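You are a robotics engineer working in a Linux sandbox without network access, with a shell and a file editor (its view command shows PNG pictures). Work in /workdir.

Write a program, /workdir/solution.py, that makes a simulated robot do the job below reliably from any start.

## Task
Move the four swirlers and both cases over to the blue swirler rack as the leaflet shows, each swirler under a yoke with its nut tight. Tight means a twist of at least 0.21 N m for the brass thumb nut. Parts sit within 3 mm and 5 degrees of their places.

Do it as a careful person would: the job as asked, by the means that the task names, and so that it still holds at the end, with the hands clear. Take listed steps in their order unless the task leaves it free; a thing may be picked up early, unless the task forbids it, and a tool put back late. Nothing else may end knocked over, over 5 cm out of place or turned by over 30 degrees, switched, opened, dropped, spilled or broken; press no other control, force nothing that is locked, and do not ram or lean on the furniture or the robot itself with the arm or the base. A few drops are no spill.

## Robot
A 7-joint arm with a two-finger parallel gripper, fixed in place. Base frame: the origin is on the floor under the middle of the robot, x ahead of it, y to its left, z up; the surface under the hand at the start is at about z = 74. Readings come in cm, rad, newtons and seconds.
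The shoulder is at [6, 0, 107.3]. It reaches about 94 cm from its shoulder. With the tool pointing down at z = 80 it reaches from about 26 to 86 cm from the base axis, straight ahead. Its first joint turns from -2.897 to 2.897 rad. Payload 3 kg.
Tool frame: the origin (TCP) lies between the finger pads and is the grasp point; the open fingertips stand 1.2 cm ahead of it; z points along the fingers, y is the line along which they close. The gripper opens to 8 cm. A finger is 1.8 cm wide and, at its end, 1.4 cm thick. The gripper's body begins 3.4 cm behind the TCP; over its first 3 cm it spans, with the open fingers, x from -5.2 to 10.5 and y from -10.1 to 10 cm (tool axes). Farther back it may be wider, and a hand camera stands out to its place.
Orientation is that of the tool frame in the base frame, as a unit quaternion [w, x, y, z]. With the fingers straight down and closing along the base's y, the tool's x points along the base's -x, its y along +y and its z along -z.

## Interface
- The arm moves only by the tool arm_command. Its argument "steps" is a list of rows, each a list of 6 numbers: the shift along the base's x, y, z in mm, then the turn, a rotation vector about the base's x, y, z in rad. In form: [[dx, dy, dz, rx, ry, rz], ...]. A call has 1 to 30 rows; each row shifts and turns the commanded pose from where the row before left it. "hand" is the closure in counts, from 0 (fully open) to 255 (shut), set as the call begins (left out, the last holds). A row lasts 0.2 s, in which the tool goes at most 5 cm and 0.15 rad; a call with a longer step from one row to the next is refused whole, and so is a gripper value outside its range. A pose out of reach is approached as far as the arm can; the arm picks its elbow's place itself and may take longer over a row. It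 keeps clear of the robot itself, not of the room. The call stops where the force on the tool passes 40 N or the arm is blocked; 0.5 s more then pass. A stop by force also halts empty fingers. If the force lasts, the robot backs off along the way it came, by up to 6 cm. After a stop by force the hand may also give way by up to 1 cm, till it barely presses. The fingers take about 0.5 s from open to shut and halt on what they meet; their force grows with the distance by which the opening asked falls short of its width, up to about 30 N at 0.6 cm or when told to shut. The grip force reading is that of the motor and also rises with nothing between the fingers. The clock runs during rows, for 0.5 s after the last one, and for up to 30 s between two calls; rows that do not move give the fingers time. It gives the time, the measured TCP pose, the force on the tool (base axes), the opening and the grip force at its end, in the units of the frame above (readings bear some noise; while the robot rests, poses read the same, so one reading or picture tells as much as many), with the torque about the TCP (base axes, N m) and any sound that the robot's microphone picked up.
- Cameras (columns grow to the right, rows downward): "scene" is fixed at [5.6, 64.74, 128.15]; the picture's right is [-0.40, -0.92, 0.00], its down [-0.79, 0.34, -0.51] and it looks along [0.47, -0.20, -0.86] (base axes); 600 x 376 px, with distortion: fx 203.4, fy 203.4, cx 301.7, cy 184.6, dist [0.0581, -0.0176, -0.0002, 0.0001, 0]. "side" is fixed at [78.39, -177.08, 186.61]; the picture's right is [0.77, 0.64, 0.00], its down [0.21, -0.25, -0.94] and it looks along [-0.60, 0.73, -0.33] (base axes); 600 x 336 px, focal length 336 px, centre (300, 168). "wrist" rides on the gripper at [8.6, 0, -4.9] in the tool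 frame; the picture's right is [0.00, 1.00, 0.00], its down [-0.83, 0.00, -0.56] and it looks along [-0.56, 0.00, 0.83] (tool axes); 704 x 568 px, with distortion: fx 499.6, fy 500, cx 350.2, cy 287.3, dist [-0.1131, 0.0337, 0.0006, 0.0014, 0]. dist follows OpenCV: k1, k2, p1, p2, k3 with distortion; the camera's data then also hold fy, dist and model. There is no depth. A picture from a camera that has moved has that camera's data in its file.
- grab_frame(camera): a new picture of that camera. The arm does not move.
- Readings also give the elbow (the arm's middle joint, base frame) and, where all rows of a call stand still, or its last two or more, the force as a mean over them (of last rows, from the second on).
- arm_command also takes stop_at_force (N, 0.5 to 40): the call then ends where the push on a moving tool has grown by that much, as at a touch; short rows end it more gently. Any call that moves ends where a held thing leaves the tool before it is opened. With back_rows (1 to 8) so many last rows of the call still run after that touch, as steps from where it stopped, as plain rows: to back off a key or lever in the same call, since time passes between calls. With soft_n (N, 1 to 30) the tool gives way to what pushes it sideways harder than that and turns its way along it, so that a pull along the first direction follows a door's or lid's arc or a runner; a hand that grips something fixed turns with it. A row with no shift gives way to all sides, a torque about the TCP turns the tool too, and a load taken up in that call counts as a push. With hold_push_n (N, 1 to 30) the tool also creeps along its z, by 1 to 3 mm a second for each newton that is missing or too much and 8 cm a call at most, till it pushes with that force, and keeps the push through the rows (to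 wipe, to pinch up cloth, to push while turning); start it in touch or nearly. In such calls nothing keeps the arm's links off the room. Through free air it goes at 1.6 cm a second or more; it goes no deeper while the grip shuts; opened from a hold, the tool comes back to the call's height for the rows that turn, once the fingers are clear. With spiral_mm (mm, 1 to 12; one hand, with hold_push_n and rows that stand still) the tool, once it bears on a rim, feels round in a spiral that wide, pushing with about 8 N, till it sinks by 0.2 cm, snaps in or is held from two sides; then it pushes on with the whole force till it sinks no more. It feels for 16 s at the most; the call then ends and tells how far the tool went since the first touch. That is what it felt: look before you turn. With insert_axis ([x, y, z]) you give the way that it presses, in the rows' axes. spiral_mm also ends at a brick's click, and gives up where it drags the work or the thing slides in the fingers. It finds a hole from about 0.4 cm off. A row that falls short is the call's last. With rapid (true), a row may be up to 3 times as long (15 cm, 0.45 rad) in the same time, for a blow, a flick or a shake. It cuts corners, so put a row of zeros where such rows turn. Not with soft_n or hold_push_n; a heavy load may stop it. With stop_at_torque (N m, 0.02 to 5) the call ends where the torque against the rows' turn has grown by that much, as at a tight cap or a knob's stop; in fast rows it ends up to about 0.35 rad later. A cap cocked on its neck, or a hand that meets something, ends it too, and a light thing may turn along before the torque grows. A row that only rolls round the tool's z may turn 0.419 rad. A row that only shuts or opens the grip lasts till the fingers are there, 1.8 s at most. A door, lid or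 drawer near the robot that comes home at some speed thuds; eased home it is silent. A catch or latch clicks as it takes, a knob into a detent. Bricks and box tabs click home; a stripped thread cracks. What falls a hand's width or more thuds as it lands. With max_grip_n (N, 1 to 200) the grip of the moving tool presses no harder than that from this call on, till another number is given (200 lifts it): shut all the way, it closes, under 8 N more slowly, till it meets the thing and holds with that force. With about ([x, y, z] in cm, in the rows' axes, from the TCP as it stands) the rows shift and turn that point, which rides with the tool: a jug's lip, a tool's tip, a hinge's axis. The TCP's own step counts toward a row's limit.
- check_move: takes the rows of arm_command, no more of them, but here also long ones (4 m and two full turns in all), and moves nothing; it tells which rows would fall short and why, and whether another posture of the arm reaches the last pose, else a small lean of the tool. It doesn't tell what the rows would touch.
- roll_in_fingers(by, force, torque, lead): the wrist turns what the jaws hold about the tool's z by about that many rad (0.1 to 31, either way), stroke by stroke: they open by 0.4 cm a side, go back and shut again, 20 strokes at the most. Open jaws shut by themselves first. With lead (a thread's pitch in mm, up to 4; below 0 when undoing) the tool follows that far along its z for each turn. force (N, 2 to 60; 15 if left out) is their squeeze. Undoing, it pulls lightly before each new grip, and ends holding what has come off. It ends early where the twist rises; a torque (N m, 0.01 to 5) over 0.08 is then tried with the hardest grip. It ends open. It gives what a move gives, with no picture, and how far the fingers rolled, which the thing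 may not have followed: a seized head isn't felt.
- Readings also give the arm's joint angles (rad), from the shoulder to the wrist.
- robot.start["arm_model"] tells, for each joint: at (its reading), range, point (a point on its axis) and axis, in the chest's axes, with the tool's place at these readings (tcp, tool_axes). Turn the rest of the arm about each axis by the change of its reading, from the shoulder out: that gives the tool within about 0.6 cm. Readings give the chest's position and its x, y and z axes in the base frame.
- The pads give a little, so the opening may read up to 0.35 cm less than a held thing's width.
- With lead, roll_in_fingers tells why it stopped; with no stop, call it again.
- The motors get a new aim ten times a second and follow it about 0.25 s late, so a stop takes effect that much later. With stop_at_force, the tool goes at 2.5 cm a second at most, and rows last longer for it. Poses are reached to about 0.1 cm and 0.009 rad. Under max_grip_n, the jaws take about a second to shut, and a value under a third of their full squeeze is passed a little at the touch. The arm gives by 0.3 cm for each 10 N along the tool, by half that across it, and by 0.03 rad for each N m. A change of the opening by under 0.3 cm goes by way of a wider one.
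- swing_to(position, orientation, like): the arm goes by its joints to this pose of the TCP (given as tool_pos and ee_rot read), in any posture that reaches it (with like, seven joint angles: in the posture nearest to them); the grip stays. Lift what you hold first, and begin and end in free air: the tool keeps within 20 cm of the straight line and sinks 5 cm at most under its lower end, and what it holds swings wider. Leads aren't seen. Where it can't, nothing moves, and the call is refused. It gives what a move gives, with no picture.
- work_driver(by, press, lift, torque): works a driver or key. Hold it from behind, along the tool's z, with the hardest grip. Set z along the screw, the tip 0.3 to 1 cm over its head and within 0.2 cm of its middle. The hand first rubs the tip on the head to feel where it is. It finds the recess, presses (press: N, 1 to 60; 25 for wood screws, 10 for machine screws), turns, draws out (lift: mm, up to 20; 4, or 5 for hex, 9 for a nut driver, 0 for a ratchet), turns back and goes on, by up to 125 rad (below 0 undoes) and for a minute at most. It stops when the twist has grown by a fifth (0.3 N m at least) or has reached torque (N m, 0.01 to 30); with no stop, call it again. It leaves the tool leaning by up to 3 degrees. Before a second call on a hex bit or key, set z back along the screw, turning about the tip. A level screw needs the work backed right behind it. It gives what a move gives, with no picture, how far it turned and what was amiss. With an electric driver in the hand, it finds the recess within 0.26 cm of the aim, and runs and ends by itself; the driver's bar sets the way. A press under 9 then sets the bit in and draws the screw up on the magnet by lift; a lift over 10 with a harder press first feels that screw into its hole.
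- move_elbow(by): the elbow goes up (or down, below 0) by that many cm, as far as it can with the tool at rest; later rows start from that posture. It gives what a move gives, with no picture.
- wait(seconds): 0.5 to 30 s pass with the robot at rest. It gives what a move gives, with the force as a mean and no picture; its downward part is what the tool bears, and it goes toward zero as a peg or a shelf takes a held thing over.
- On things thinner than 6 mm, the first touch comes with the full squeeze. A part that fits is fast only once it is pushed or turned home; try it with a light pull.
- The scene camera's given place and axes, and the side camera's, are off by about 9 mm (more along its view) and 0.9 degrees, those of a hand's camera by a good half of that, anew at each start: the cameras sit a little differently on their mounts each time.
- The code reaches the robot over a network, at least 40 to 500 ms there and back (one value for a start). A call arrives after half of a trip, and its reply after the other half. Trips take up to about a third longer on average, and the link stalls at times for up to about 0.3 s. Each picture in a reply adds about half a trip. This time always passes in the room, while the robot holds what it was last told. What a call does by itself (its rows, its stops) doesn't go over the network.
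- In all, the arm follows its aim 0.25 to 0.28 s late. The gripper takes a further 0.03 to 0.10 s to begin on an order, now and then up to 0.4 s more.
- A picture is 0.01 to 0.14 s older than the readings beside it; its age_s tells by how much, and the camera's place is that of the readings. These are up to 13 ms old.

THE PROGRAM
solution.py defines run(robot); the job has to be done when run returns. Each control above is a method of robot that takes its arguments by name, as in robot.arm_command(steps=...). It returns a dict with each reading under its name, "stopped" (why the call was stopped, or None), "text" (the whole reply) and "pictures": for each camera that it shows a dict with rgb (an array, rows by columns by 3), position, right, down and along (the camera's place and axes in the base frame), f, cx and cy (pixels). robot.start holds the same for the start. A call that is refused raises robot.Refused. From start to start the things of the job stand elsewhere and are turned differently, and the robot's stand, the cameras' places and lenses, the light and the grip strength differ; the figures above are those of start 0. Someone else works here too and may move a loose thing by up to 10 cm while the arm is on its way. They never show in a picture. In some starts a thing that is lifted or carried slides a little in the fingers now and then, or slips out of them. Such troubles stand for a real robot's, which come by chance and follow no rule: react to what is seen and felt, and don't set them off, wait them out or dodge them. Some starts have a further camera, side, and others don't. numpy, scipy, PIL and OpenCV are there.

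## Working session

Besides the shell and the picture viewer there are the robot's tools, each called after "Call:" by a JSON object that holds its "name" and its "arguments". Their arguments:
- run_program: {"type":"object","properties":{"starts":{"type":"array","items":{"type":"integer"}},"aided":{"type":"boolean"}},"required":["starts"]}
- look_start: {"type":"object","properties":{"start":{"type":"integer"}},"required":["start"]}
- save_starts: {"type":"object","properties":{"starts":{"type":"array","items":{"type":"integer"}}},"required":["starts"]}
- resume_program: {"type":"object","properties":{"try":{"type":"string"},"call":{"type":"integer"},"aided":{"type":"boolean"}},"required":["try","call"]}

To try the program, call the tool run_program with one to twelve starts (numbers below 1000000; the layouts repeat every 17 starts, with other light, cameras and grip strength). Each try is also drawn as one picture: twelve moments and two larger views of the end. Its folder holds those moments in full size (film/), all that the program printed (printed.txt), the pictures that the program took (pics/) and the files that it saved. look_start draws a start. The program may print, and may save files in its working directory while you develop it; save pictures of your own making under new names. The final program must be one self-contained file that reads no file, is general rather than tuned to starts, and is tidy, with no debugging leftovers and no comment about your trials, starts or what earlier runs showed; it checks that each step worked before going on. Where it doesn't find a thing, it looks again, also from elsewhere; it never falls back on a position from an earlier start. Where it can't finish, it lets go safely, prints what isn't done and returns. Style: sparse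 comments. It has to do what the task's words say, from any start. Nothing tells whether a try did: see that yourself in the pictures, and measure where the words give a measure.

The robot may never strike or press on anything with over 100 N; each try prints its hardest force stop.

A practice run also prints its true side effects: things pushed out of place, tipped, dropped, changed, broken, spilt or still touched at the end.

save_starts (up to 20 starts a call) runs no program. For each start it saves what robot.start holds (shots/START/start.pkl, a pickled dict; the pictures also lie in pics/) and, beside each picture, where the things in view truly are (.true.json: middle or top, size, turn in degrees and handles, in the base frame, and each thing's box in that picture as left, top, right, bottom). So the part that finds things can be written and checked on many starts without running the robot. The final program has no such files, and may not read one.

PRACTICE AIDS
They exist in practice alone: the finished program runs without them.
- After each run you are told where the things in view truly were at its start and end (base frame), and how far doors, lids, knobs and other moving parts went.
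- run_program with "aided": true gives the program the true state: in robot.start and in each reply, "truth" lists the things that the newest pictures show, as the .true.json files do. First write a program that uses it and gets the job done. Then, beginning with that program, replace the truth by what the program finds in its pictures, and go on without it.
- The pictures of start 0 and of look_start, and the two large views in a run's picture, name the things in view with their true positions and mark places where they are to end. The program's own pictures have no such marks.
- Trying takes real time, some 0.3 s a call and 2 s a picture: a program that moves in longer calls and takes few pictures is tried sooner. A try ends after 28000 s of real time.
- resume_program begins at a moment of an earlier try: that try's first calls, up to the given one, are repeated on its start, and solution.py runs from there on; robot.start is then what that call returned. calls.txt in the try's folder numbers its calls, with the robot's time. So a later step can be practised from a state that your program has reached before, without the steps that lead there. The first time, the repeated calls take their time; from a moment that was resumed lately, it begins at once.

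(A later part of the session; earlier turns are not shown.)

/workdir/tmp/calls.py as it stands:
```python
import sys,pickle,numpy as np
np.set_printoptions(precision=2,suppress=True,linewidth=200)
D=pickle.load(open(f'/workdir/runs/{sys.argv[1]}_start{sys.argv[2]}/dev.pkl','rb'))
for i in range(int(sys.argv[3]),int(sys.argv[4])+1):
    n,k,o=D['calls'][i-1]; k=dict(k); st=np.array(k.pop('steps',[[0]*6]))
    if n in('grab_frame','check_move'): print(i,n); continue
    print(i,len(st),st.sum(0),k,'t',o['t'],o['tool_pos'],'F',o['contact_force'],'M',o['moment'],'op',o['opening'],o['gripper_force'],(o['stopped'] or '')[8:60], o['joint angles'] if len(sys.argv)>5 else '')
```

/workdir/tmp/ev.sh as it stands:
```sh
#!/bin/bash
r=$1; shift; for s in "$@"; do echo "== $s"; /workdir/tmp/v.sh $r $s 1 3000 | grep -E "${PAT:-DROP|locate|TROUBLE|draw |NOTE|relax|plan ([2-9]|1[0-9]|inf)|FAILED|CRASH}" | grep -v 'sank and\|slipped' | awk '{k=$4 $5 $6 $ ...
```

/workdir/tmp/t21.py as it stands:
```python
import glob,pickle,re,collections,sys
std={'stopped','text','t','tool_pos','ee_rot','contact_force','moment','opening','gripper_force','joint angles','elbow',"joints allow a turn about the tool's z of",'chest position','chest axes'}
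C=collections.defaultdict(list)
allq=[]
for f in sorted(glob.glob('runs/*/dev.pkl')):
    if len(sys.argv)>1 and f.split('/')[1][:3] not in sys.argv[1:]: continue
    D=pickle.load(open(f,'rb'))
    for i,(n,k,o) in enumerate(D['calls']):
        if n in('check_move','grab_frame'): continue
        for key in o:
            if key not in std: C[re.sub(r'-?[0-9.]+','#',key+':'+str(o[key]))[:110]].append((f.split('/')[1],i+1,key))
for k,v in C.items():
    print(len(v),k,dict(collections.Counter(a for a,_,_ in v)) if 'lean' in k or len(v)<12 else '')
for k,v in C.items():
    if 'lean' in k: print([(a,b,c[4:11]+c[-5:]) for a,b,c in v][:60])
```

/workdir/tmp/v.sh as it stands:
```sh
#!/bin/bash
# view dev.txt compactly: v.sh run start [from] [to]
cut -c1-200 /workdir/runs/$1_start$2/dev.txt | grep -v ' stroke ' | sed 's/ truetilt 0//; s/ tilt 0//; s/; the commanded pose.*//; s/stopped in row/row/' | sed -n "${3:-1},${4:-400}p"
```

Call:
{"name": "run_program", "arguments": {"starts": [415,416,417,418,419,420,421,422,423,424,427,429]}}

```text
start 415: the program ran to its end; ended at 1015 s after 663 calls; force stops 0; side effects: none; picture: runs/036_start415/film.png
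truly, at the start (base frame, cm): small swirler middle [33.2, 82.0, 77.1], turned 0.0 degrees; neck yoke middle [14.1, 64.0, 74.5], turned -149.0 degrees; small swirler middle [33.5, 68.9, 77.1], turned -158.0 degrees; neck yoke middle [30.9, 46.4, 74.5], turned 46.0 degrees; small swirler middle [22.3, 53.3, 77.1], turned 46.0 degrees; neck yoke middle [42.8, 35.6, 74.5], turned 67.0 degrees; small swirler middle [22.4, 67.0, 77.1], turned -29.0 degrees; neck yoke middle [51.7, 26.4, 74.5], turned 136.0 degrees; pin case middle [83.0, 25.7, 75.9], turned 131.0 degrees; target case middle [65.6, 25.0, 75.9], turned -148.0 degrees; brass thumb nut middle [81.9, 42.0, 74.8], turned -132.0 degrees; brass thumb nut middle [56.3, 20.6, 74.8], turned 111.0 degrees; brass thumb nut middle [76.0, 29.8, 74.8], turned 164.0 degrees; brass thumb nut middle [72.6, 21.3, 74.8], turned -95.0 degrees; blue swirler rack middle [49.5, 49.2, 77.4], turned -45.0 degrees
truly, at the end (base frame, cm): small swirler middle [42.0, 56.5, 78.6], turned -23.0 degrees; neck yoke middle [42.0, 56.5, 79.0], turned 136.0 degrees; small swirler middle [46.9, 51.8, 78.6], turned 180.0 degrees; neck yoke middle [51.7, 47.0, 79.0], turned -45.0 degrees; small swirler middle [56.5, 42.2, 78.6], turned 1.0 degrees; neck yoke middle [56.6, 42.1, 79.0], turned 135.0 degrees; small swirler middle [51.7, 47.0, 78.6], turned -52.0 degrees; neck yoke middle [46.9, 51.8, 79.0], turned 136.0 degrees; pin case middle [37.1, 61.5, 77.4], turned -46.0 degrees; target case middle [61.5, 37.2, 77.4], turned -46.0 degrees; brass thumb nut middle [45.7, 60.2, 80.3], turned -130.0 degrees; brass thumb nut middle [60.2, 45.9, 80.3], turned 120.0 degrees; brass thumb nut middle [50.5, 55.4, 80.3], turned -164.0 degrees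; brass thumb nut middle [55.4, 50.6, 80.3], turned -86.0 degrees; blue swirler rack middle [49.3, 49.3, 77.4], turned -45.0 degrees
All parts are in their places and the nuts are tight.

start 416: the program ran to its end; ended at 1417 s after 756 calls; force stops 0; side effects: none; picture: runs/036_start416/film.png
truly, at the start (base frame, cm): small swirler middle [19.0, 70.8, 77.1], turned -81.0 degrees; neck yoke middle [10.1, 45.8, 74.5], turned -136.0 degrees; small swirler middle [8.1, 75.4, 77.1], turned -7.0 degrees; neck yoke middle [17.3, 49.2, 74.5], turned 60.0 degrees; small swirler middle [5.3, 65.0, 77.1], turned -159.0 degrees; neck yoke middle [28.8, 37.4, 74.5], turned -115.0 degrees; small swirler middle [24.8, 82.5, 77.1], turned -106.0 degrees; neck yoke middle [39.7, 24.3, 74.5], turned 36.0 degrees; pin case middle [57.2, 21.0, 75.9], turned -32.0 degrees; target case middle [64.5, 31.8, 75.9], turned -65.0 degrees; brass thumb nut middle [71.3, 40.3, 74.8], turned 163.0 degrees; brass thumb nut middle [56.7, 33.7, 74.8], turned 143.0 degrees; brass thumb nut middle [47.8, 25.7, 74.8], turned -10.0 degrees; brass thumb nut middle [50.0, 12.8, 74.8], turned 101.0 degrees; grey t-shirt middle [69.9, -1.8, 75.1], its own corners (two of the hem, then the upper outer ends) [[84.2, -14.0, 74.2], [94.5, 10.8, 74.2], [70.2, 18.3, 74.1], [60.6, -23.0, 74.1]], the middle of its top edge [48.9, -1.7, 74.9], 45% lying open
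truly, at the end (base frame, cm): small swirler middle [37.9, 46.9, 78.6], turned -102.0 degrees; neck yoke middle [42.6, 42.1, 79.0], turned 135.0 degrees; small swirler middle [33.1, 51.8, 78.6], turned -60.0 degrees; neck yoke middle [33.1, 51.8, 79.0], turned -45.0 degrees; small swirler middle [42.7, 42.1, 78.6], turned 156.0 degrees; neck yoke middle [28.3, 56.5, 79.0], turned 135.0 degrees; small swirler middle [28.3, 56.5, 78.6], turned -83.0 degrees; neck yoke middle [37.8, 46.9, 79.0], turned 135.0 degrees; pin case middle [23.4, 61.6, 77.4], turned -44.0 degrees; target case middle [47.6, 37.2, 77.4], turned -46.0 degrees; brass thumb nut middle [32.0, 60.2, 80.3], turned 129.0 degrees; brass thumb nut middle [36.8, 55.4, 80.3], turned -131.0 degrees; brass thumb nut middle [41.6, 50.6, 80.3], turned 18.0 degrees; brass thumb nut middle [46.4, 45.8, 80.3], turned 104.0 degrees; blue swirler rack middle [35.5, 49.3, 77.4], turned -45.0 degrees; leaflet middle [49.4, 63.3, 91.3], turned -45.0 degrees
All parts are in their places and the nuts are tight.

start 417: the program ran to its end; ended at 1173 s after 646 calls; force stops 0; side effects: none; picture: runs/036_start417/film.png
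truly, at the start (base frame, cm): small swirler middle [15.7, 74.5, 77.1], turned 58.0 degrees; neck yoke middle [5.0, 58.3, 74.5], turned 29.0 degrees; small swirler middle [4.1, 74.7, 77.1], turned 92.0 degrees; neck yoke middle [18.5, 48.2, 74.5], turned 49.0 degrees; small swirler middle [26.1, 80.6, 77.1], turned -23.0 degrees; neck yoke middle [30.9, 34.3, 74.5], turned -132.0 degrees; small swirler middle [11.4, 67.1, 77.1], turned 41.0 degrees; neck yoke middle [42.2, 19.5, 74.5], turned 40.0 degrees; pin case middle [61.1, 24.2, 75.9], turned -162.0 degrees; target case middle [74.2, 41.7, 75.9], turned 103.0 degrees; brass thumb nut middle [50.6, 12.2, 74.8], turned -4.0 degrees; brass thumb nut middle [50.8, 25.6, 74.8], turned -40.0 degrees; brass thumb nut middle [57.3, 34.6, 74.8], turned 101.0 degrees; brass thumb nut middle [54.7, 18.0, 74.8], turned 31.0 degrees; blue swirler rack middle [35.4, 49.2, 77.4], turned -45.0 degrees; leaflet middle [49.5, 63.8, 91.3], turned -45.0 degrees
truly, at the end (base frame, cm): small swirler middle [32.8, 51.8, 78.6], turned 37.0 degrees; neck yoke middle [32.8, 51.8, 79.0], turned -45.0 degrees; small swirler middle [37.7, 47.0, 78.6], turned 49.0 degrees; neck yoke middle [37.7, 47.0, 79.0], turned 135.0 degrees; small swirler middle [28.0, 56.6, 78.6], turned 0.0 degrees; neck yoke middle [28.0, 56.6, 79.0], turned 135.0 degrees; small swirler middle [42.4, 42.2, 78.6], turned -3.0 degrees; neck yoke middle [42.4, 42.2, 79.0], turned 135.0 degrees; pin case middle [22.9, 61.5, 77.4], turned -45.0 degrees; target case middle [47.4, 37.2, 77.4], turned -45.0 degrees; brass thumb nut middle [46.1, 45.9, 80.3], turned 5.0 degrees; brass thumb nut middle [41.3, 50.7, 80.3], turned -31.0 degrees; brass thumb nut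 middle [31.6, 60.3, 80.3], turned 87.0 degrees; brass thumb nut middle [36.5, 55.5, 80.3], turned 62.0 degrees; blue swirler rack middle [35.2, 49.4, 77.4], turned -45.0 degrees; leaflet middle [49.5, 63.8, 91.3], turned -45.0 degrees
All parts are in their places and the nuts are tight.

start 418: the program ran to its end; ended at 1136 s after 671 calls; force stops 0; side effects: none; picture: runs/036_start418/film.png
truly, at the start (base frame, cm): small swirler middle [12.2, 49.8, 77.1], turned -54.0 degrees; neck yoke middle [6.6, 43.3, 74.5], turned 29.0 degrees; small swirler middle [16.0, 57.2, 77.1], turned 76.0 degrees; neck yoke middle [16.3, 32.4, 74.5], turned 64.0 degrees; small swirler middle [20.1, 65.7, 77.1], turned -166.0 degrees; neck yoke middle [28.1, 22.5, 74.5], turned -157.0 degrees; small swirler middle [6.7, 61.9, 77.1], turned -66.0 degrees; neck yoke middle [41.1, 9.9, 74.5], turned 42.0 degrees; pin case middle [56.1, 6.5, 75.9], turned -40.0 degrees; target case middle [63.1, 12.8, 75.9], turned -100.0 degrees; brass thumb nut middle [47.8, 11.5, 74.8], turned -41.0 degrees; brass thumb nut middle [54.3, 17.7, 74.8], turned -16.0 degrees; brass thumb nut middle [71.5, 32.4, 74.8], turned 71.0 degrees; brass thumb nut middle [64.7, 26.4, 74.8], turned 165.0 degrees; grey t-shirt middle [69.9, -16.0, 75.1], its own corners (two of the hem, then the upper outer ends) [[84.2, -28.2, 74.2], [94.5, -3.3, 74.2], [70.2, 4.2, 74.1], [60.6, -37.2, 74.1]], the middle of its top edge [48.9, -15.8, 74.9], 45% lying open; blue swirler rack middle [35.4, 35.1, 77.4], turned -45.0 degrees
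truly, at the end (base frame, cm): small swirler middle [42.5, 28.0, 78.6], turned -99.0 degrees; neck yoke middle [28.0, 42.4, 79.0], turned -45.0 degrees; small swirler middle [37.7, 32.8, 78.6], turned 31.0 degrees; neck yoke middle [37.6, 32.8, 79.0], turned -45.0 degrees; small swirler middle [28.1, 42.4, 78.6], turned 171.0 degrees; neck yoke middle [42.5, 27.9, 79.0], turned 135.0 degrees; small swirler middle [32.9, 37.6, 78.6], turned -111.0 degrees; neck yoke middle [32.9, 37.6, 79.0], turned 135.0 degrees; pin case middle [23.2, 47.3, 77.4], turned -45.0 degrees; target case middle [47.4, 22.9, 77.4], turned -45.0 degrees; brass thumb nut middle [46.2, 31.6, 80.3], turned -8.0 degrees; brass thumb nut middle [41.4, 36.5, 80.3], turned 46.0 degrees; brass thumb nut middle [31.8, 46.1, 80.3], turned -63.0 degrees; brass thumb nut middle [36.6, 41.3, 80.3], turned 69.0 degrees; leaflet middle [49.5, 49.2, 91.3], turned -45.0 degrees; blue swirler rack middle [35.3, 35.2, 77.4], turned -45.0 degrees
All parts are in their places and the nuts are tight.

start 419: the program ran to its end; ended at 1127 s after 685 calls; force stops 0; side effects: none; picture: runs/036_start419/film.png
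truly, at the start (base frame, cm): small swirler middle [4.7, 57.2, 77.1], turned -147.0 degrees; neck yoke middle [-6.7, 58.8, 74.5], turned 40.0 degrees; small swirler middle [-5.8, 71.0, 77.1], turned -95.0 degrees; neck yoke middle [12.4, 45.0, 74.5], turned -163.0 degrees; small swirler middle [9.9, 79.7, 77.1], turned 126.0 degrees; neck yoke middle [23.2, 35.5, 74.5], turned 44.0 degrees; small swirler middle [6.6, 66.2, 77.1], turned 28.0 degrees; neck yoke middle [35.2, 26.5, 74.5], turned 41.0 degrees; pin case middle [49.4, 21.6, 75.9], turned 93.0 degrees; target case middle [58.5, 34.4, 75.9], turned -47.0 degrees; brass thumb nut middle [34.3, 16.1, 74.8], turned 103.0 degrees; brass thumb nut middle [42.9, 29.7, 74.8], turned -145.0 degrees; brass thumb nut middle [63.2, 50.3, 74.8], turned 61.0 degrees; brass thumb nut middle [45.2, 15.5, 74.8], turned -35.0 degrees; leaflet middle [42.3, 63.3, 91.3], turned -45.0 degrees; blue swirler rack middle [28.3, 49.2, 77.4], turned -45.0 degrees
truly, at the end (base frame, cm): small swirler middle [35.5, 42.1, 78.6], turned 179.0 degrees; neck yoke middle [25.9, 51.7, 79.0], turned -45.0 degrees; small swirler middle [25.9, 51.7, 78.6], turned -118.0 degrees; neck yoke middle [30.7, 46.9, 79.0], turned 135.0 degrees; small swirler middle [21.1, 56.5, 78.6], turned 103.0 degrees; neck yoke middle [21.1, 56.5, 79.0], turned -45.0 degrees; small swirler middle [30.7, 46.9, 78.6], turned 7.0 degrees; neck yoke middle [35.5, 42.1, 79.0], turned -45.0 degrees; pin case middle [16.2, 61.5, 77.4], turned -44.0 degrees; target case middle [40.3, 37.1, 77.4], turned -45.0 degrees; brass thumb nut middle [39.2, 45.7, 80.3], turned 113.0 degrees; brass thumb nut middle [29.6, 55.3, 80.3], turned -92.0 degrees; brass thumb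 nut middle [24.8, 60.2, 80.3], turned 85.0 degrees; brass thumb nut middle [34.4, 50.5, 80.3], turned -26.0 degrees; blue swirler rack middle [28.3, 49.3, 77.4], turned -45.0 degrees; leaflet middle [42.3, 63.3, 91.3], turned -45.0 degrees
All parts are in their places and the nuts are tight.

start 420: the program ran to its end; ended at 1169 s after 692 calls; force stops 1, the hardest at 40 N; side effects: none; picture: runs/036_start420/film.png
truly, at the start (base frame, cm): neck yoke middle [7.5, 53.0, 74.5], turned -123.0 degrees; small swirler middle [17.9, 79.8, 77.1], turned 103.0 degrees; neck yoke middle [22.2, 39.3, 74.5], turned 41.0 degrees; small swirler middle [20.9, 68.5, 77.1], turned -51.0 degrees; neck yoke middle [30.3, 25.1, 74.5], turned 37.0 degrees; small swirler middle [1.6, 66.1, 77.1], turned -136.0 degrees; neck yoke middle [43.0, 15.8, 74.5], turned 43.0 degrees; pin case middle [54.8, 14.0, 75.9], turned -137.0 degrees; target case middle [65.5, 23.7, 75.9], turned 13.0 degrees; brass thumb nut middle [53.2, 23.2, 74.8], turned -44.0 degrees; brass thumb nut middle [35.7, 15.3, 74.8], turned 60.0 degrees; brass thumb nut middle [72.4, 29.4, 74.8], turned 117.0 degrees; brass thumb nut middle [62.4, 16.5, 74.8], turned -128.0 degrees; blue swirler rack middle [35.4, 42.1, 77.4], turned -45.0 degrees; leaflet middle [49.4, 56.2, 91.3], turned -45.0 degrees
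truly, at the end (base frame, cm): small swirler middle [28.2, 49.5, 78.6], turned 59.0 degrees; neck yoke middle [33.0, 44.6, 79.0], turned 135.0 degrees; small swirler middle [33.0, 44.7, 78.6], turned 81.0 degrees; neck yoke middle [28.2, 49.6, 79.0], turned -45.0 degrees; small swirler middle [37.8, 39.9, 78.6], turned 10.0 degrees; neck yoke middle [42.6, 35.1, 79.0], turned -45.0 degrees; small swirler middle [42.6, 35.1, 78.6], turned 178.0 degrees; neck yoke middle [37.8, 39.9, 79.0], turned 135.0 degrees; pin case middle [23.4, 54.5, 77.4], turned -45.0 degrees; target case middle [47.7, 30.1, 77.4], turned -45.0 degrees; brass thumb nut middle [41.5, 43.6, 80.3], turned -58.0 degrees; brass thumb nut middle [46.3, 38.8, 80.3], turned 69.0 degrees; brass thumb nut middle [31.9, 53.2, 80.3], turned 148.0 degrees; brass thumb nut middle [36.7, 48.4, 80.3], turned -120.0 degrees; blue swirler rack middle [35.4, 42.3, 77.4], turned -45.0 degrees; leaflet middle [49.4, 56.2, 91.3], turned -45.0 degrees
All parts are in their places and the nuts are tight.

start 421: the program ran to its end; ended at 1197 s after 700 calls; force stops 0; side effects: none; picture: runs/036_start421/film.png
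truly, at the start (base frame, cm): small swirler middle [59.0, 37.2, 77.1], turned 100.0 degrees; neck yoke middle [49.4, 33.6, 74.5], turned 9.0 degrees; small swirler middle [56.3, 46.8, 77.1], turned 41.0 degrees; neck yoke middle [50.4, 16.9, 74.5], turned -3.0 degrees; small swirler middle [67.7, 36.8, 77.1], turned -115.0 degrees; neck yoke middle [49.2, 2.6, 74.5], turned 4.0 degrees; small swirler middle [80.4, 42.3, 77.1], turned 108.0 degrees; neck yoke middle [48.7, -12.3, 74.5], turned -7.0 degrees; pin case middle [58.0, -25.4, 75.9], turned 5.0 degrees; target case middle [69.6, -16.7, 75.9], turned 133.0 degrees; brass thumb nut middle [62.4, -17.3, 74.8], turned -90.0 degrees; brass thumb nut middle [65.8, -25.1, 74.8], turned 121.0 degrees; brass thumb nut middle [78.0, -14.9, 74.8], turned -25.0 degrees; brass thumb nut middle [47.7, -26.5, 74.8], turned 112.0 degrees; blue swirler rack middle [64.8, 9.8, 77.4], turned -90.0 degrees
truly, at the end (base frame, cm): small swirler middle [64.8, 6.6, 78.6], turned 82.0 degrees; neck yoke middle [64.8, 13.5, 79.0], turned -90.0 degrees; small swirler middle [64.8, -0.2, 78.6], turned -3.0 degrees; neck yoke middle [64.8, 20.2, 79.0], turned -90.0 degrees; small swirler middle [64.8, 13.4, 78.6], turned -137.0 degrees; neck yoke middle [64.8, -0.1, 79.0], turned 91.0 degrees; small swirler middle [64.8, 20.2, 78.6], turned 108.0 degrees; neck yoke middle [64.8, 6.7, 79.0], turned 90.0 degrees; pin case middle [64.7, 27.2, 77.4], turned -90.0 degrees; target case middle [64.8, -7.2, 77.4], turned -90.0 degrees; brass thumb nut middle [69.9, 6.7, 80.3], turned -108.0 degrees; brass thumb nut middle [69.9, 13.5, 80.3], turned 83.0 degrees; brass thumb nut middle [69.9, 20.3, 80.3], turned -114.0 degrees;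 brass thumb nut middle [69.9, -0.1, 80.3], turned 118.0 degrees; blue swirler rack middle [64.7, 10.0, 77.4], turned -90.0 degrees; leaflet middle [84.7, 9.8, 91.3], turned -90.0 degrees
All parts are in their places and the nuts are tight.

start 422: the program ran to its end; ended at 1128 s after 659 calls; force stops 0; side effects: none; picture: runs/036_start422/film.png
truly, at the start (base frame, cm): small swirler middle [33.5, 50.5, 77.1], turned 5.0 degrees; neck yoke middle [32.2, 37.2, 74.5], turned 145.0 degrees; small swirler middle [52.8, 38.9, 77.1], turned 110.0 degrees; neck yoke middle [34.7, 16.8, 74.5], turned 130.0 degrees; small swirler middle [64.9, 39.5, 77.1], turned -73.0 degrees; neck yoke middle [35.1, 3.0, 74.5], turned -169.0 degrees; small swirler middle [66.0, 49.6, 77.1], turned -124.0 degrees; neck yoke middle [38.4, -14.3, 74.5], turned -10.0 degrees; pin case middle [44.9, -25.6, 75.9], turned -80.0 degrees; target case middle [66.8, -15.8, 75.9], turned 90.0 degrees; brass thumb nut middle [57.4, -17.0, 74.8], turned 96.0 degrees; brass thumb nut middle [66.6, -22.0, 74.8], turned 159.0 degrees; brass thumb nut middle [30.6, -20.0, 74.8], turned 111.0 degrees; brass thumb nut middle [35.4, -29.2, 74.8], turned -136.0 degrees; leaflet middle [69.7, 9.8, 91.3], turned -90.0 degrees; blue swirler rack middle [49.8, 9.8, 77.4], turned -90.0 degrees
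truly, at the end (base frame, cm): small swirler middle [49.8, -0.2, 78.6], turned -63.0 degrees; neck yoke middle [49.8, 20.1, 79.0], turned 90.0 degrees; small swirler middle [49.8, 6.6, 78.6], turned 87.0 degrees; neck yoke middle [49.8, 6.6, 79.0], turned 90.0 degrees; small swirler middle [49.8, 13.4, 78.6], turned -5.0 degrees; neck yoke middle [49.8, -0.3, 79.0], turned -89.0 degrees; small swirler middle [49.7, 20.1, 78.6], turned -147.0 degrees; neck yoke middle [49.8, 13.4, 79.0], turned 90.0 degrees; pin case middle [49.8, 27.1, 77.4], turned -90.0 degrees; target case middle [49.8, -7.3, 77.4], turned -90.0 degrees; brass thumb nut middle [55.0, 13.4, 80.3], turned 82.0 degrees; brass thumb nut middle [55.0, 20.2, 80.3], turned 76.0 degrees; brass thumb nut middle [55.0, -0.2, 80.3], turned 142.0 degrees; brass thumb nut middle [55.0, 6.6, 80.3], turned -128.0 degrees; leaflet middle [69.7, 9.8, 91.3], turned -90.0 degrees; blue swirler rack middle [49.8, 10.0, 77.4], turned -90.0 degrees
All parts are in their places and the nuts are tight.

start 423: the program ran to its end; ended at 1212 s after 641 calls; force stops 0; side effects: none; picture: runs/036_start423/film.png
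truly, at the start (base frame, cm): small swirler middle [71.8, 41.6, 77.1], turned 77.0 degrees; neck yoke middle [34.0, 35.0, 74.5], turned 14.0 degrees; small swirler middle [43.1, 39.2, 77.1], turned 14.0 degrees; neck yoke middle [34.9, 19.6, 74.5], turned -35.0 degrees; small swirler middle [50.9, 35.9, 77.1], turned 92.0 degrees; neck yoke middle [36.5, -0.1, 74.5], turned -1.0 degrees; small swirler middle [55.1, 43.0, 77.1], turned -20.0 degrees; neck yoke middle [34.7, -18.4, 74.5], turned -8.0 degrees; pin case middle [44.0, -26.7, 75.9], turned -88.0 degrees; target case middle [56.9, -22.0, 75.9], turned -107.0 degrees; brass thumb nut middle [72.7, -23.8, 74.8], turned -71.0 degrees; brass thumb nut middle [42.4, -16.6, 74.8], turned 157.0 degrees; brass thumb nut middle [57.8, -14.8, 74.8], turned -111.0 degrees; brass thumb nut middle [31.2, 3.4, 74.8], turned -7.0 degrees; blue swirler rack middle [49.8, 9.8, 77.4], turned -90.0 degrees; leaflet middle [69.9, 8.5, 91.3], turned -90.0 degrees
truly, at the end (base frame, cm): small swirler middle [49.8, 20.0, 78.6], turned 78.0 degrees; neck yoke middle [49.8, 20.0, 79.0], turned -90.0 degrees; small swirler middle [49.8, -0.3, 78.6], turned -30.0 degrees; neck yoke middle [49.9, 13.2, 79.0], turned -90.0 degrees; small swirler middle [49.9, 6.5, 78.6], turned 70.0 degrees; neck yoke middle [49.8, -0.3, 79.0], turned -90.0 degrees; small swirler middle [49.9, 13.2, 78.6], turned -42.0 degrees; neck yoke middle [49.9, 6.4, 79.0], turned 90.0 degrees; pin case middle [49.8, 27.0, 77.4], turned -90.0 degrees; target case middle [49.9, -7.4, 77.4], turned -90.0 degrees; brass thumb nut middle [55.1, 20.1, 80.3], turned -93.0 degrees; brass thumb nut middle [55.1, 6.5, 80.3], turned -172.0 degrees; brass thumb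 nut middle [55.1, 13.3, 80.3], turned 172.0 degrees; brass thumb nut middle [55.1, -0.3, 80.3], turned -24.0 degrees; leaflet middle [69.9, 8.5, 91.3], turned -90.0 degrees; blue swirler rack middle [49.9, 9.9, 77.4], turned -90.0 degrees
All parts are in their places and the nuts are tight.

start 424: the program ran to its end; ended at 1013 s after 643 calls; force stops 0; side effects: none; picture: runs/036_start424/film.png
truly, at the start (base frame, cm): small swirler middle [41.7, 36.4, 77.1], turned -114.0 degrees; neck yoke middle [74.4, 48.2, 74.5], turned 147.0 degrees; small swirler middle [47.1, 44.5, 77.1], turned -137.0 degrees; neck yoke middle [42.1, 15.8, 74.5], turned -2.0 degrees; small swirler middle [55.1, 38.2, 77.1], turned -81.0 degrees; neck yoke middle [41.6, 1.8, 74.5], turned 2.0 degrees; small swirler middle [38.1, 45.8, 77.1], turned 107.0 degrees; neck yoke middle [41.1, -16.0, 74.5], turned -2.0 degrees; pin case middle [51.4, -28.2, 75.9], turned 157.0 degrees; target case middle [60.0, -25.4, 75.9], turned -76.0 degrees; brass thumb nut middle [53.2, -17.6, 74.8], turned 71.0 degrees; brass thumb nut middle [63.8, -16.7, 74.8], turned -8.0 degrees; brass thumb nut middle [71.6, -21.2, 74.8], turned 156.0 degrees; brass thumb nut middle [35.5, -5.0, 74.8], turned 84.0 degrees; blue swirler rack middle [54.8, 9.8, 77.4], turned -90.0 degrees; leaflet middle [74.7, 9.8, 91.3], turned -90.0 degrees
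truly, at the end (base frame, cm): small swirler middle [54.7, -0.1, 78.6], turned -159.0 degrees; neck yoke middle [54.6, 6.7, 79.0], turned 90.0 degrees; small swirler middle [54.6, 13.6, 78.6], turned -159.0 degrees; neck yoke middle [54.6, 13.6, 79.0], turned -89.0 degrees; small swirler middle [54.5, 20.3, 78.6], turned -102.0 degrees; neck yoke middle [54.5, 20.3, 79.0], turned -89.0 degrees; small swirler middle [54.6, 6.7, 78.6], turned 62.0 degrees; neck yoke middle [54.7, -0.1, 79.0], turned 90.0 degrees; pin case middle [54.5, 27.3, 77.4], turned -89.0 degrees; target case middle [54.7, -7.1, 77.4], turned -90.0 degrees; brass thumb nut middle [59.9, 6.7, 80.3], turned 100.0 degrees; brass thumb nut middle [59.8, 13.5, 80.3], turned -43.0 degrees; brass thumb nut middle [59.8, 20.3, 80.3], turned 94.0 degrees; brass thumb nut middle [59.9, -0.1, 80.3], turned 69.0 degrees; leaflet middle [74.7, 9.8, 91.3], turned -90.0 degrees; blue swirler rack middle [54.6, 10.1, 77.4], turned -90.0 degrees
All parts are in their places and the nuts are tight.

start 427: the program ran to its end; ended at 1126 s after 655 calls; force stops 0; side effects: none; picture: runs/036_start427/film.png
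truly, at the start (base frame, cm): small swirler middle [22.7, 56.8, 77.1], turned -157.0 degrees; neck yoke middle [26.6, 31.3, 74.5], turned -151.0 degrees; small swirler middle [13.1, 63.3, 77.1], turned 77.0 degrees; neck yoke middle [32.8, 37.1, 74.5], turned -133.0 degrees; small swirler middle [33.9, 63.2, 77.1], turned 73.0 degrees; neck yoke middle [38.7, 25.7, 74.5], turned -22.0 degrees; small swirler middle [29.3, 70.2, 77.1], turned 170.0 degrees; neck yoke middle [52.7, 13.5, 74.5], turned 46.0 degrees; pin case middle [68.7, 11.1, 75.9], turned -86.0 degrees; target case middle [79.7, 30.1, 75.9], turned -108.0 degrees; brass thumb nut middle [69.4, 26.1, 74.8], turned -46.0 degrees; brass thumb nut middle [63.6, 3.6, 74.8], turned 154.0 degrees; brass thumb nut middle [45.1, 13.3, 74.8], turned 135.0 degrees; brass thumb nut middle [60.3, -2.0, 74.8], turned 1.0 degrees
truly, at the end (base frame, cm): small swirler middle [53.2, 31.6, 78.6], turned 158.0 degrees; neck yoke middle [53.2, 31.6, 79.0], turned 135.0 degrees; small swirler middle [48.4, 36.4, 78.6], turned 33.0 degrees; neck yoke middle [38.7, 46.0, 79.0], turned 135.0 degrees; small swirler middle [43.6, 41.2, 78.6], turned 74.0 degrees; neck yoke middle [48.4, 36.4, 79.0], turned -45.0 degrees; small swirler middle [38.8, 46.0, 78.6], turned 151.0 degrees; neck yoke middle [43.7, 41.2, 79.0], turned 135.0 degrees; pin case middle [33.8, 51.0, 77.4], turned -45.0 degrees; target case middle [58.2, 26.7, 77.4], turned -44.0 degrees; brass thumb nut middle [42.5, 49.7, 80.3], turned -62.0 degrees; brass thumb nut middle [47.3, 44.9, 80.3], turned 163.0 degrees; brass thumb nut middle [56.9, 35.2, 80.3], turned 145.0 degrees; brass thumb nut middle [52.1, 40.1, 80.3], turned 33.0 degrees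; blue swirler rack middle [46.0, 38.8, 77.4], turned -45.0 degrees; leaflet middle [60.0, 52.7, 91.3], turned -45.0 degrees
All parts are in their places and the nuts are tight.

start 429: the program ran to its end; ended at 1019 s after 675 calls; force stops 0; side effects: none; picture: runs/036_start429/film.png
truly, at the start (base frame, cm): small swirler middle [27.8, 86.0, 77.1], turned 95.0 degrees; neck yoke middle [13.4, 52.3, 74.5], turned 23.0 degrees; small swirler middle [2.6, 60.2, 77.1], turned -19.0 degrees; neck yoke middle [25.4, 42.8, 74.5], turned 52.0 degrees; small swirler middle [30.8, 73.6, 77.1], turned 69.0 degrees; neck yoke middle [35.4, 31.1, 74.5], turned 44.0 degrees; small swirler middle [18.6, 65.5, 77.1], turned 86.0 degrees; neck yoke middle [47.4, 22.1, 74.5], turned 39.0 degrees; pin case middle [67.3, 38.2, 75.9], turned 145.0 degrees; target case middle [75.2, 31.2, 75.9], turned -51.0 degrees; brass thumb nut middle [40.7, 20.8, 74.8], turned 127.0 degrees; brass thumb nut middle [53.2, 9.8, 74.8], turned 118.0 degrees; brass thumb nut middle [61.8, 30.0, 74.8], turned -159.0 degrees; brass thumb nut middle [56.4, 15.1, 74.8], turned 19.0 degrees; blue swirler rack middle [38.9, 45.7, 77.4], turned -45.0 degrees; leaflet middle [52.9, 59.7, 91.3], turned -45.0 degrees
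truly, at the end (base frame, cm): small swirler middle [31.8, 52.9, 78.6], turned 29.0 degrees; neck yoke middle [41.4, 43.4, 79.0], turned -45.0 degrees; small swirler middle [46.2, 38.6, 78.6], turned -63.0 degrees; neck yoke middle [36.6, 48.1, 79.0], turned -45.0 degrees; small swirler middle [36.6, 48.1, 78.6], turned 115.0 degrees; neck yoke middle [31.7, 52.9, 79.0], turned -44.0 degrees; small swirler middle [41.4, 43.4, 78.6], turned 64.0 degrees; neck yoke middle [46.2, 38.5, 79.0], turned 135.0 degrees; pin case middle [26.7, 57.9, 77.4], turned -45.0 degrees; target case middle [51.2, 33.6, 77.4], turned -44.0 degrees; brass thumb nut middle [49.9, 42.3, 80.3], turned 136.0 degrees; brass thumb nut middle [45.0, 47.1, 80.3], turned 149.0 degrees; brass thumb nut middle [35.4, 56.7, 80.3], turned -153.0 degrees; brass thumb nut middle [40.2, 51.9, 80.3], turned 50.0 degrees; blue swirler rack middle [39.0, 45.8, 77.4], turned -45.0 degrees; leaflet middle [52.9, 59.7, 91.3], turned -45.0 degrees
All parts are in their places and the nuts are tight.
```

```bash
cd /workdir; PAT='locate|TROUBLE|NOTE|FAILED|CRASH' N=10 tmp/ev.sh 036 415 416 417 418 419 420 421 422 423 424 427 429; python3 tmp/t21.py 036 | cut -c1-260 | tail -5
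```

```text
== 415
== 416
80s c53 p19 locate 3 0.5 | yoke [-15.4 -20.6 1.03] tilt 6
171s c108 p32 NOTE row 18: the held thing left the tool
181s c117 p35 locate 3 0.7 | swirler [-16.7 1.0 5.00] tilt 12
254s c163 p46 TROUBLE the yoke or a part beside it is not where it was
1346s c710 p109 TROUBLE the target case would not go home
== 417
== 418
== 419
47s c36 p13 TROUBLE the swirler or a part beside it is not where it was
56s c45 p16 locate 3 0.8 | swirler [-27.3 -9.0 3.08]
== 420
95s c63 p19 NOTE row 8: the held thing left the tool
105s c72 p22 locate 3 0.8 | swirler [-28.9 8.4 3.08]
110s c76 p23 TROUBLE the swirler or a part beside it is not where it was
121s c85 p26 locate 3 0.8 | swirler [-30.3 15.9 3.08]
630s c383 p75 NOTE row 1: the force on the tool passed its limit at 40 N (the readings are from after the stop)
== 421
47s c36 p13 TROUBLE the swirler or a part beside it is not where it was
56s c45 p16 locate 3 0.0 | swirler [-27.3 -5.7 6.17]
== 422
== 423
== 424
== 427
== 429
978s c637 p86 NOTE row 20: the held thing left the tool
987s c646 p89 locate 3 0.8 | pin case [-13.2 -11.2 1.88]
96 stopped in row #:the torque grew by the amount asked; the commanded pose is now the measured one 
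3 stopped in row #:the held thing left the tool; the commanded pose is now the measured one {'036_start416': 1, '036_start420': 1, '036_start429': 1}
8 out of reach, approached as far as the arm can:row # {'036_start418': 6, '036_start420': 2}
257 stops so far:#, the hardest at # N 
1 stopped in row #:the force on the tool passed its limit at # N (the readings are from after the stop); the com {'036_start420': 1}
```

```bash
cd /workdir && python3 tmp/calls.py 036 420 378 390 j | cut -c1-250; tmp/v.sh 036 420 | grep -E ' c3[789][0-9] '; echo; tmp/v.sh 036 416 1 1000 | grep -E ' c(6[7-9]|7[0-4])[0-9] '; python3 tmp/calls.py 036 416 686 696 j | cut -c1-250
```

```text
378 4 [0.  0.  0.  0.  0.  1.2] {'hand': 140} t 622.0 [41.43, 43.45, 81.18] F [0.5, 0.6, -0.1] M [0.02, 0.0, 0.01] op 3.6 0.0  [1.157, 0.489, -0.253, 2.168, 0.236, 0.51, -0.665]
379 4 [ 0.   0.   0.   0.   0.  -1.2] {'hand': 255, 'stop_at_torque': 0.12} t 623.7 [41.44, 43.45, 81.07] F [-3.1, -1.9, -0.5] M [0.01, -0.03, 0.0] op 2.72 31.0  [1.386, 0.538, -0.473, 2.152, 0.459, 0.553, 0.393]
380 4 [0.  0.  0.  0.  0.  1.2] {'hand': 140} t 625.5 [41.53, 43.46, 81.16] F [-0.3, 0.3, 0.0] M [0.0, 0.01, 0.02] op 3.64 0.0  [1.15, 0.49, -0.248, 2.166, 0.236, 0.511, -0.672]
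381 4 [ 0.   0.   0.   0.   0.  -1.2] {'hand': 255, 'stop_at_torque': 0.12} t 627.2 [41.46, 43.43, 81.1] F [-0.5, -0.4, -0.1] M [-0.01, 0.04, -0.07] op 2.71 31.5  [1.384, 0.538, -0.471, 2.152, 0.461, 0.55, 0.387]
382 4 [0.  0.  0.  0.  0.  1.2] {'hand': 140} t 629.1 [41.51, 43.42, 81.12] F [0.5, 0.0, -0.1] M [0.05, -0.01, -0.02] op 3.59 0.1  [1.148, 0.49, -0.246, 2.166, 0.237, 0.511, -0.668]
383 4 [ 0.   0.   0.   0.   0.  -1.2] {'hand': 255, 'stop_at_torque': 0.12} t 630.1 [41.4, 43.44, 81.17] F [-0.2, 0.3, 0.4] M [0.02, 0.01, 0.0] op 2.7 31.1 in row 1: the force on the tool passed its limit at  [1.15, 0.487, -0.246, 2.168, 0.237, 0.51,
384 4 [ 0.56 -0.14 -1.34  0.    0.   -0.  ] {'hand': 140} t 631.9 [41.44, 43.46, 80.98] F [-0.2, 0.5, -0.6] M [0.0, 0.01, 0.02] op 3.65 0.0  [1.147, 0.492, -0.244, 2.168, 0.239, 0.504, -0.667]
385 4 [ 0.   0.   0.   0.   0.  -1.2] {'hand': 255, 'stop_at_torque': 0.12} t 633.6 [41.43, 43.46, 80.97] F [-1.5, 2.4, -0.4] M [0.0, -0.03, -0.01] op 2.74 30.9  [1.384, 0.539, -0.469, 2.154, 0.464, 0.546, 0.391]
386 4 [0.  0.  0.  0.  0.  1.2] {'hand': 140} t 635.3 [41.56, 43.38, 81.1] F [0.9, 0.0, 0.9] M [0.02, 0.02, 0.02] op 3.63 0.2  [1.147, 0.492, -0.246, 2.164, 0.236, 0.515, -0.672]
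387 4 [ 0.   0.   0.   0.   0.  -1.2] {'hand': 255, 'stop_at_torque': 0.12} t 637.1 [41.39, 43.45, 81.04] F [-4.8, -1.7, 1.5] M [-0.02, -0.01, 0.05] op 2.73 30.9  [1.375, 0.536, -0.464, 2.152, 0.463, 0.552, 0.386]
388 4 [0.  0.  0.  0.  0.  1.2] {'hand': 140} t 639.8 [41.52, 43.44, 81.01] F [1.2, -0.4, 0.2] M [-0.05, 0.01, -0.01] op 3.62 0.1  [1.133, 0.492, -0.234, 2.164, 0.234, 0.51, -0.672]
389 4 [ 0.   0.   0.   0.   0.  -1.2] {'hand': 255, 'stop_at_torque': 0.12} t 641.5 [41.42, 43.44, 81.01] F [-4.0, 2.3, 0.6] M [0.01, -0.02, 0.0] op 2.78 30.9  [1.368, 0.534, -0.456, 2.155, 0.456, 0.543, 0.391]
390 4 [0.  0.  0.  0.  0.  1.2] {'hand': 140} t 644.1 [41.49, 43.47, 81.01] F [0.2, 0.3, -0.9] M [-0.02, -0.03, -0.02] op 3.65 0.2  [1.133, 0.492, -0.232, 2.164, 0.216, 0.51, -0.66]
630s c383 p75 NOTE row 1: the force on the tool passed its limit at 40 N (the readings are from after the stop)

1193s c673 p101 confirm 0.86 0.06 | pin case [-17.19 0.05 3.38]
1193s c674 p101 plan 0.82 [66.61 0.50 77.65 -0.07 -0.00 -0.00] 4.40 | target case [32.88 8.11 1.88]
1199s c677 p102 spot 1.00 0.86 0.06 | target case [32.86 8.15 1.88]
1202s c680 p103 spot 1.00 0.86 0.03 | target case [32.88 8.14 1.88]
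1208s c682 p103 closed 4.35 36.50 [-0.40 -0.50 -0.20]
1208s c683 p104 gauge 0.83 0.07 | target case [32.77 8.13 1.88] tilt 1
1212s c686 p105 gauge 0.76 0.50 | target case [17.15 -0.19 5.29] tilt 4
1214s c688 p106 gauge 0.86 3.20 | target case [17.07 -0.52 4.23] tilt 30
1217s c690 p107 gauge 0.38 0.14 | target case [17.11 0.08 5.22]
1222s c692 p107 lowered 0.46 [0.03 0.10] [-1.10 -0.50 -0.60]
1224s c693 p107 felt {} 0.45 [0.04 0.11] [-0.30 -1.30 6.10]
1241s c694 p107 felt {'spiral_mm': 3} 0.43 [-0.19 -0.02] [-0.80 -0.70 5.30]
1258s c695 p107 felt {'spiral_mm': 4} 0.43 [0.08 0.25] [-0.10 -0.60 5.10]
1260s c697 p108 gauge 0.47 0.08 | target case [16.99 0.26 5.32]
1265s c699 p108 lowered 0.43 [-0.03 -0.02] [0.90 0.10 0.50]
1267s c700 p108 felt {} 0.43 [-0.02 -0.01] [-0.50 -0.90 7.60]
1284s c701 p108 felt {'spiral_mm': 3} 0.43 [-0.16 -0.04] [-1.30 -0.20 7.20]
1301s c702 p108 felt {'spiral_mm': 4} 0.44 [0.09 0.12] [-2.20 -0.40 5.00]
1303s c704 p109 gauge 0.04 0.07 | target case [17.23 0.05 5.21]
1308s c706 p109 lowered 0.48 [-0.06 0.05] [-0.70 -1.40 -0.30]
1310s c707 p109 felt {} 0.47 [-0.05 0.06] [-0.20 -0.10 7.10]
1327s c708 p109 felt {'spiral_mm': 3} 0.51 [-0.24 -0.19] [0.80 -0.60 0.80]
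1344s c709 p109 felt {'spiral_mm': 4} 0.49 [-0.28 -0.03] [1.50 0.80 4.60]
1346s c710 p109 TROUBLE the target case would not go home
1368s c726 p112 plan 0.83 [54.84 0.49 77.68 0.01 0.00 -0.00] 4.40 | target case [30.01 -3.35 1.91]
1372s c729 p113 spot 1.00 0.89 0.01 | target case [30.00 -3.36 1.91]
1376s c732 p114 spot 1.00 0.84 0.03 | target case [29.98 -3.37 1.91]
1381s c734 p114 closed 4.31 35.70 [0.40 -0.70 0.80]
1381s c735 p115 gauge 0.92 0.17 | target case [30.15 -3.28 1.89]
1386s c738 p116 gauge 0.90 0.09 | target case [17.33 -0.13 5.27] tilt 1
1390s c740 p116 lowered 0.89 [0.04 0.02] [-1.90 0.40 0.80]
1392s c741 p116 felt {} 0.27 [0.00 -0.02] [-2.90 1.80 0.70]
1400s c742 p116 NOTE row 6: it sank and bears again, or is held from two sides
1400s c742 p116 felt {'spiral_mm': 3} 0.11 [-0.11 0.02] [-0.10 0.40 1.20]
1407s c748 p117 confirm 0.91 0.08 | target case [17.14 -0.05 3.38]
686 grab_frame
687 3 [ 0.98  1.28 -0.04  0.05 -0.05  0.  ] {} t 1214.3 [47.82, 37.44, 81.01] F [0.5, 0.5, -0.6] M [0.02, 0.02, -0.01] op 4.35 36.4  [0.812, 0.466, -0.073, 2.225, 0.12, 0.375, -0.154]
688 grab_frame
689 6 [-5.95 -5.79 10.39  0.36 -0.38 -0.02] {} t 1217.0 [47.18, 36.74, 82.06] F [0.3, 0.2, -0.7] M [0.02, -0.02, -0.01] op 4.35 36.0  [0.524, 0.518, 0.227, 2.489, 0.141, -0.463, -0.236]
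690 grab_frame
691 5 [-0.24 -0.75 -5.64 -0.    0.    0.01] {} t 1219.6 [47.27, 36.73, 81.58] F [-0.3, 0.5, -0.6] M [0.0, 0.03, 0.03] op 4.35 36.1  [0.513, 0.534, 0.23, 2.482, 0.124, -0.469, -0.237]
692 12 [ -0.11  -0.17 -16.59   0.     0.     0.  ] {'stop_at_force': 5} t 1222.2 [47.23, 36.72, 80.68] F [-1.1, -0.5, -0.6] M [0.0, 0.08, 0.02] op 4.35 35.9 in row 9: the force on the tool changed by as much a [0.49, 0.565, 0.258, 2.47, 0.157, -0.487
693 6 [0. 0. 0. 0. 0. 0.] {'hold_push_n': 6, 'insert_axis': [0, 0, -1]} t 1224.3 [47.24, 36.73, 80.67] F [-0.3, -1.3, 6.1] M [-0.07, 0.13, 0.0] op 4.35 35.9  [0.49, 0.567, 0.258, 2.47, 0.157, -0.489, -0.278]
694 6 [0. 0. 0. 0. 0. 0.] {'hold_push_n': 6, 'insert_axis': [0, 0, -1], 'spiral_mm': 3} t 1241.3 [47.01, 36.6, 80.65] F [-0.8, -0.7, 5.3] M [-0.12, 0.03, 0.01] op 4.35 36.1  [0.473, 0.56, 0.265, 2.478, 0.126, -0.475, -0.272]
695 6 [0. 0. 0. 0. 0. 0.] {'hold_push_n': 6, 'insert_axis': [0, 0, -1], 'spiral_mm': 4} t 1258.3 [47.28, 36.87, 80.65] F [-0.1, -0.6, 5.1] M [0.02, 0.07, -0.03] op 4.35 36.1  [0.461, 0.569, 0.269, 2.468, 0.093, -0.478, -0.278]
696 5 [-0.01 -0.09 16.24  0.    0.    0.  ] {} t 1260.1 [47.21, 36.88, 82.16] F [-0.5, -0.3, -1.0] M [0.0, -0.01, 0.01] op 4.35 35.8  [0.457, 0.52, 0.276, 2.487, 0.096, -0.447, -0.271]
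```

```bash
cd /workdir && cat tmp/show.py; python3 tmp/show.py 0.75 036:416:104,105,106,107
```

```text
exec(open('/workdir/tmp/lib.py').read())
# show.py scale run:start:p,p,p ...
k=float(sys.argv[1]); ims=[]
for a in sys.argv[2:]:
    run,st,ps=a.split(':'); D=load(run,st)
    for p in ps.split(','):
        im=cv2.resize(bgr(pic(D['pics'][int(p)])),None,fx=k,fy=k,interpolation=cv2.INTER_AREA); im=(255*(im/255.)**0.75).astype(np.uint8)
        cv2.putText(im,f'{st}:{p}',(4,16),0,0.5,(0,255,255),1); ims.append(im)
n=min(len(ims),int(1750//ims[0].shape[1])); ims+=[ims[0]*0]*(-len(ims)%n)
cv2.imwrite('/workdir/tmp/o.png',np.vstack([np.hstack(ims[i:i+n]) for i in range(0,len(ims),n)]))
```

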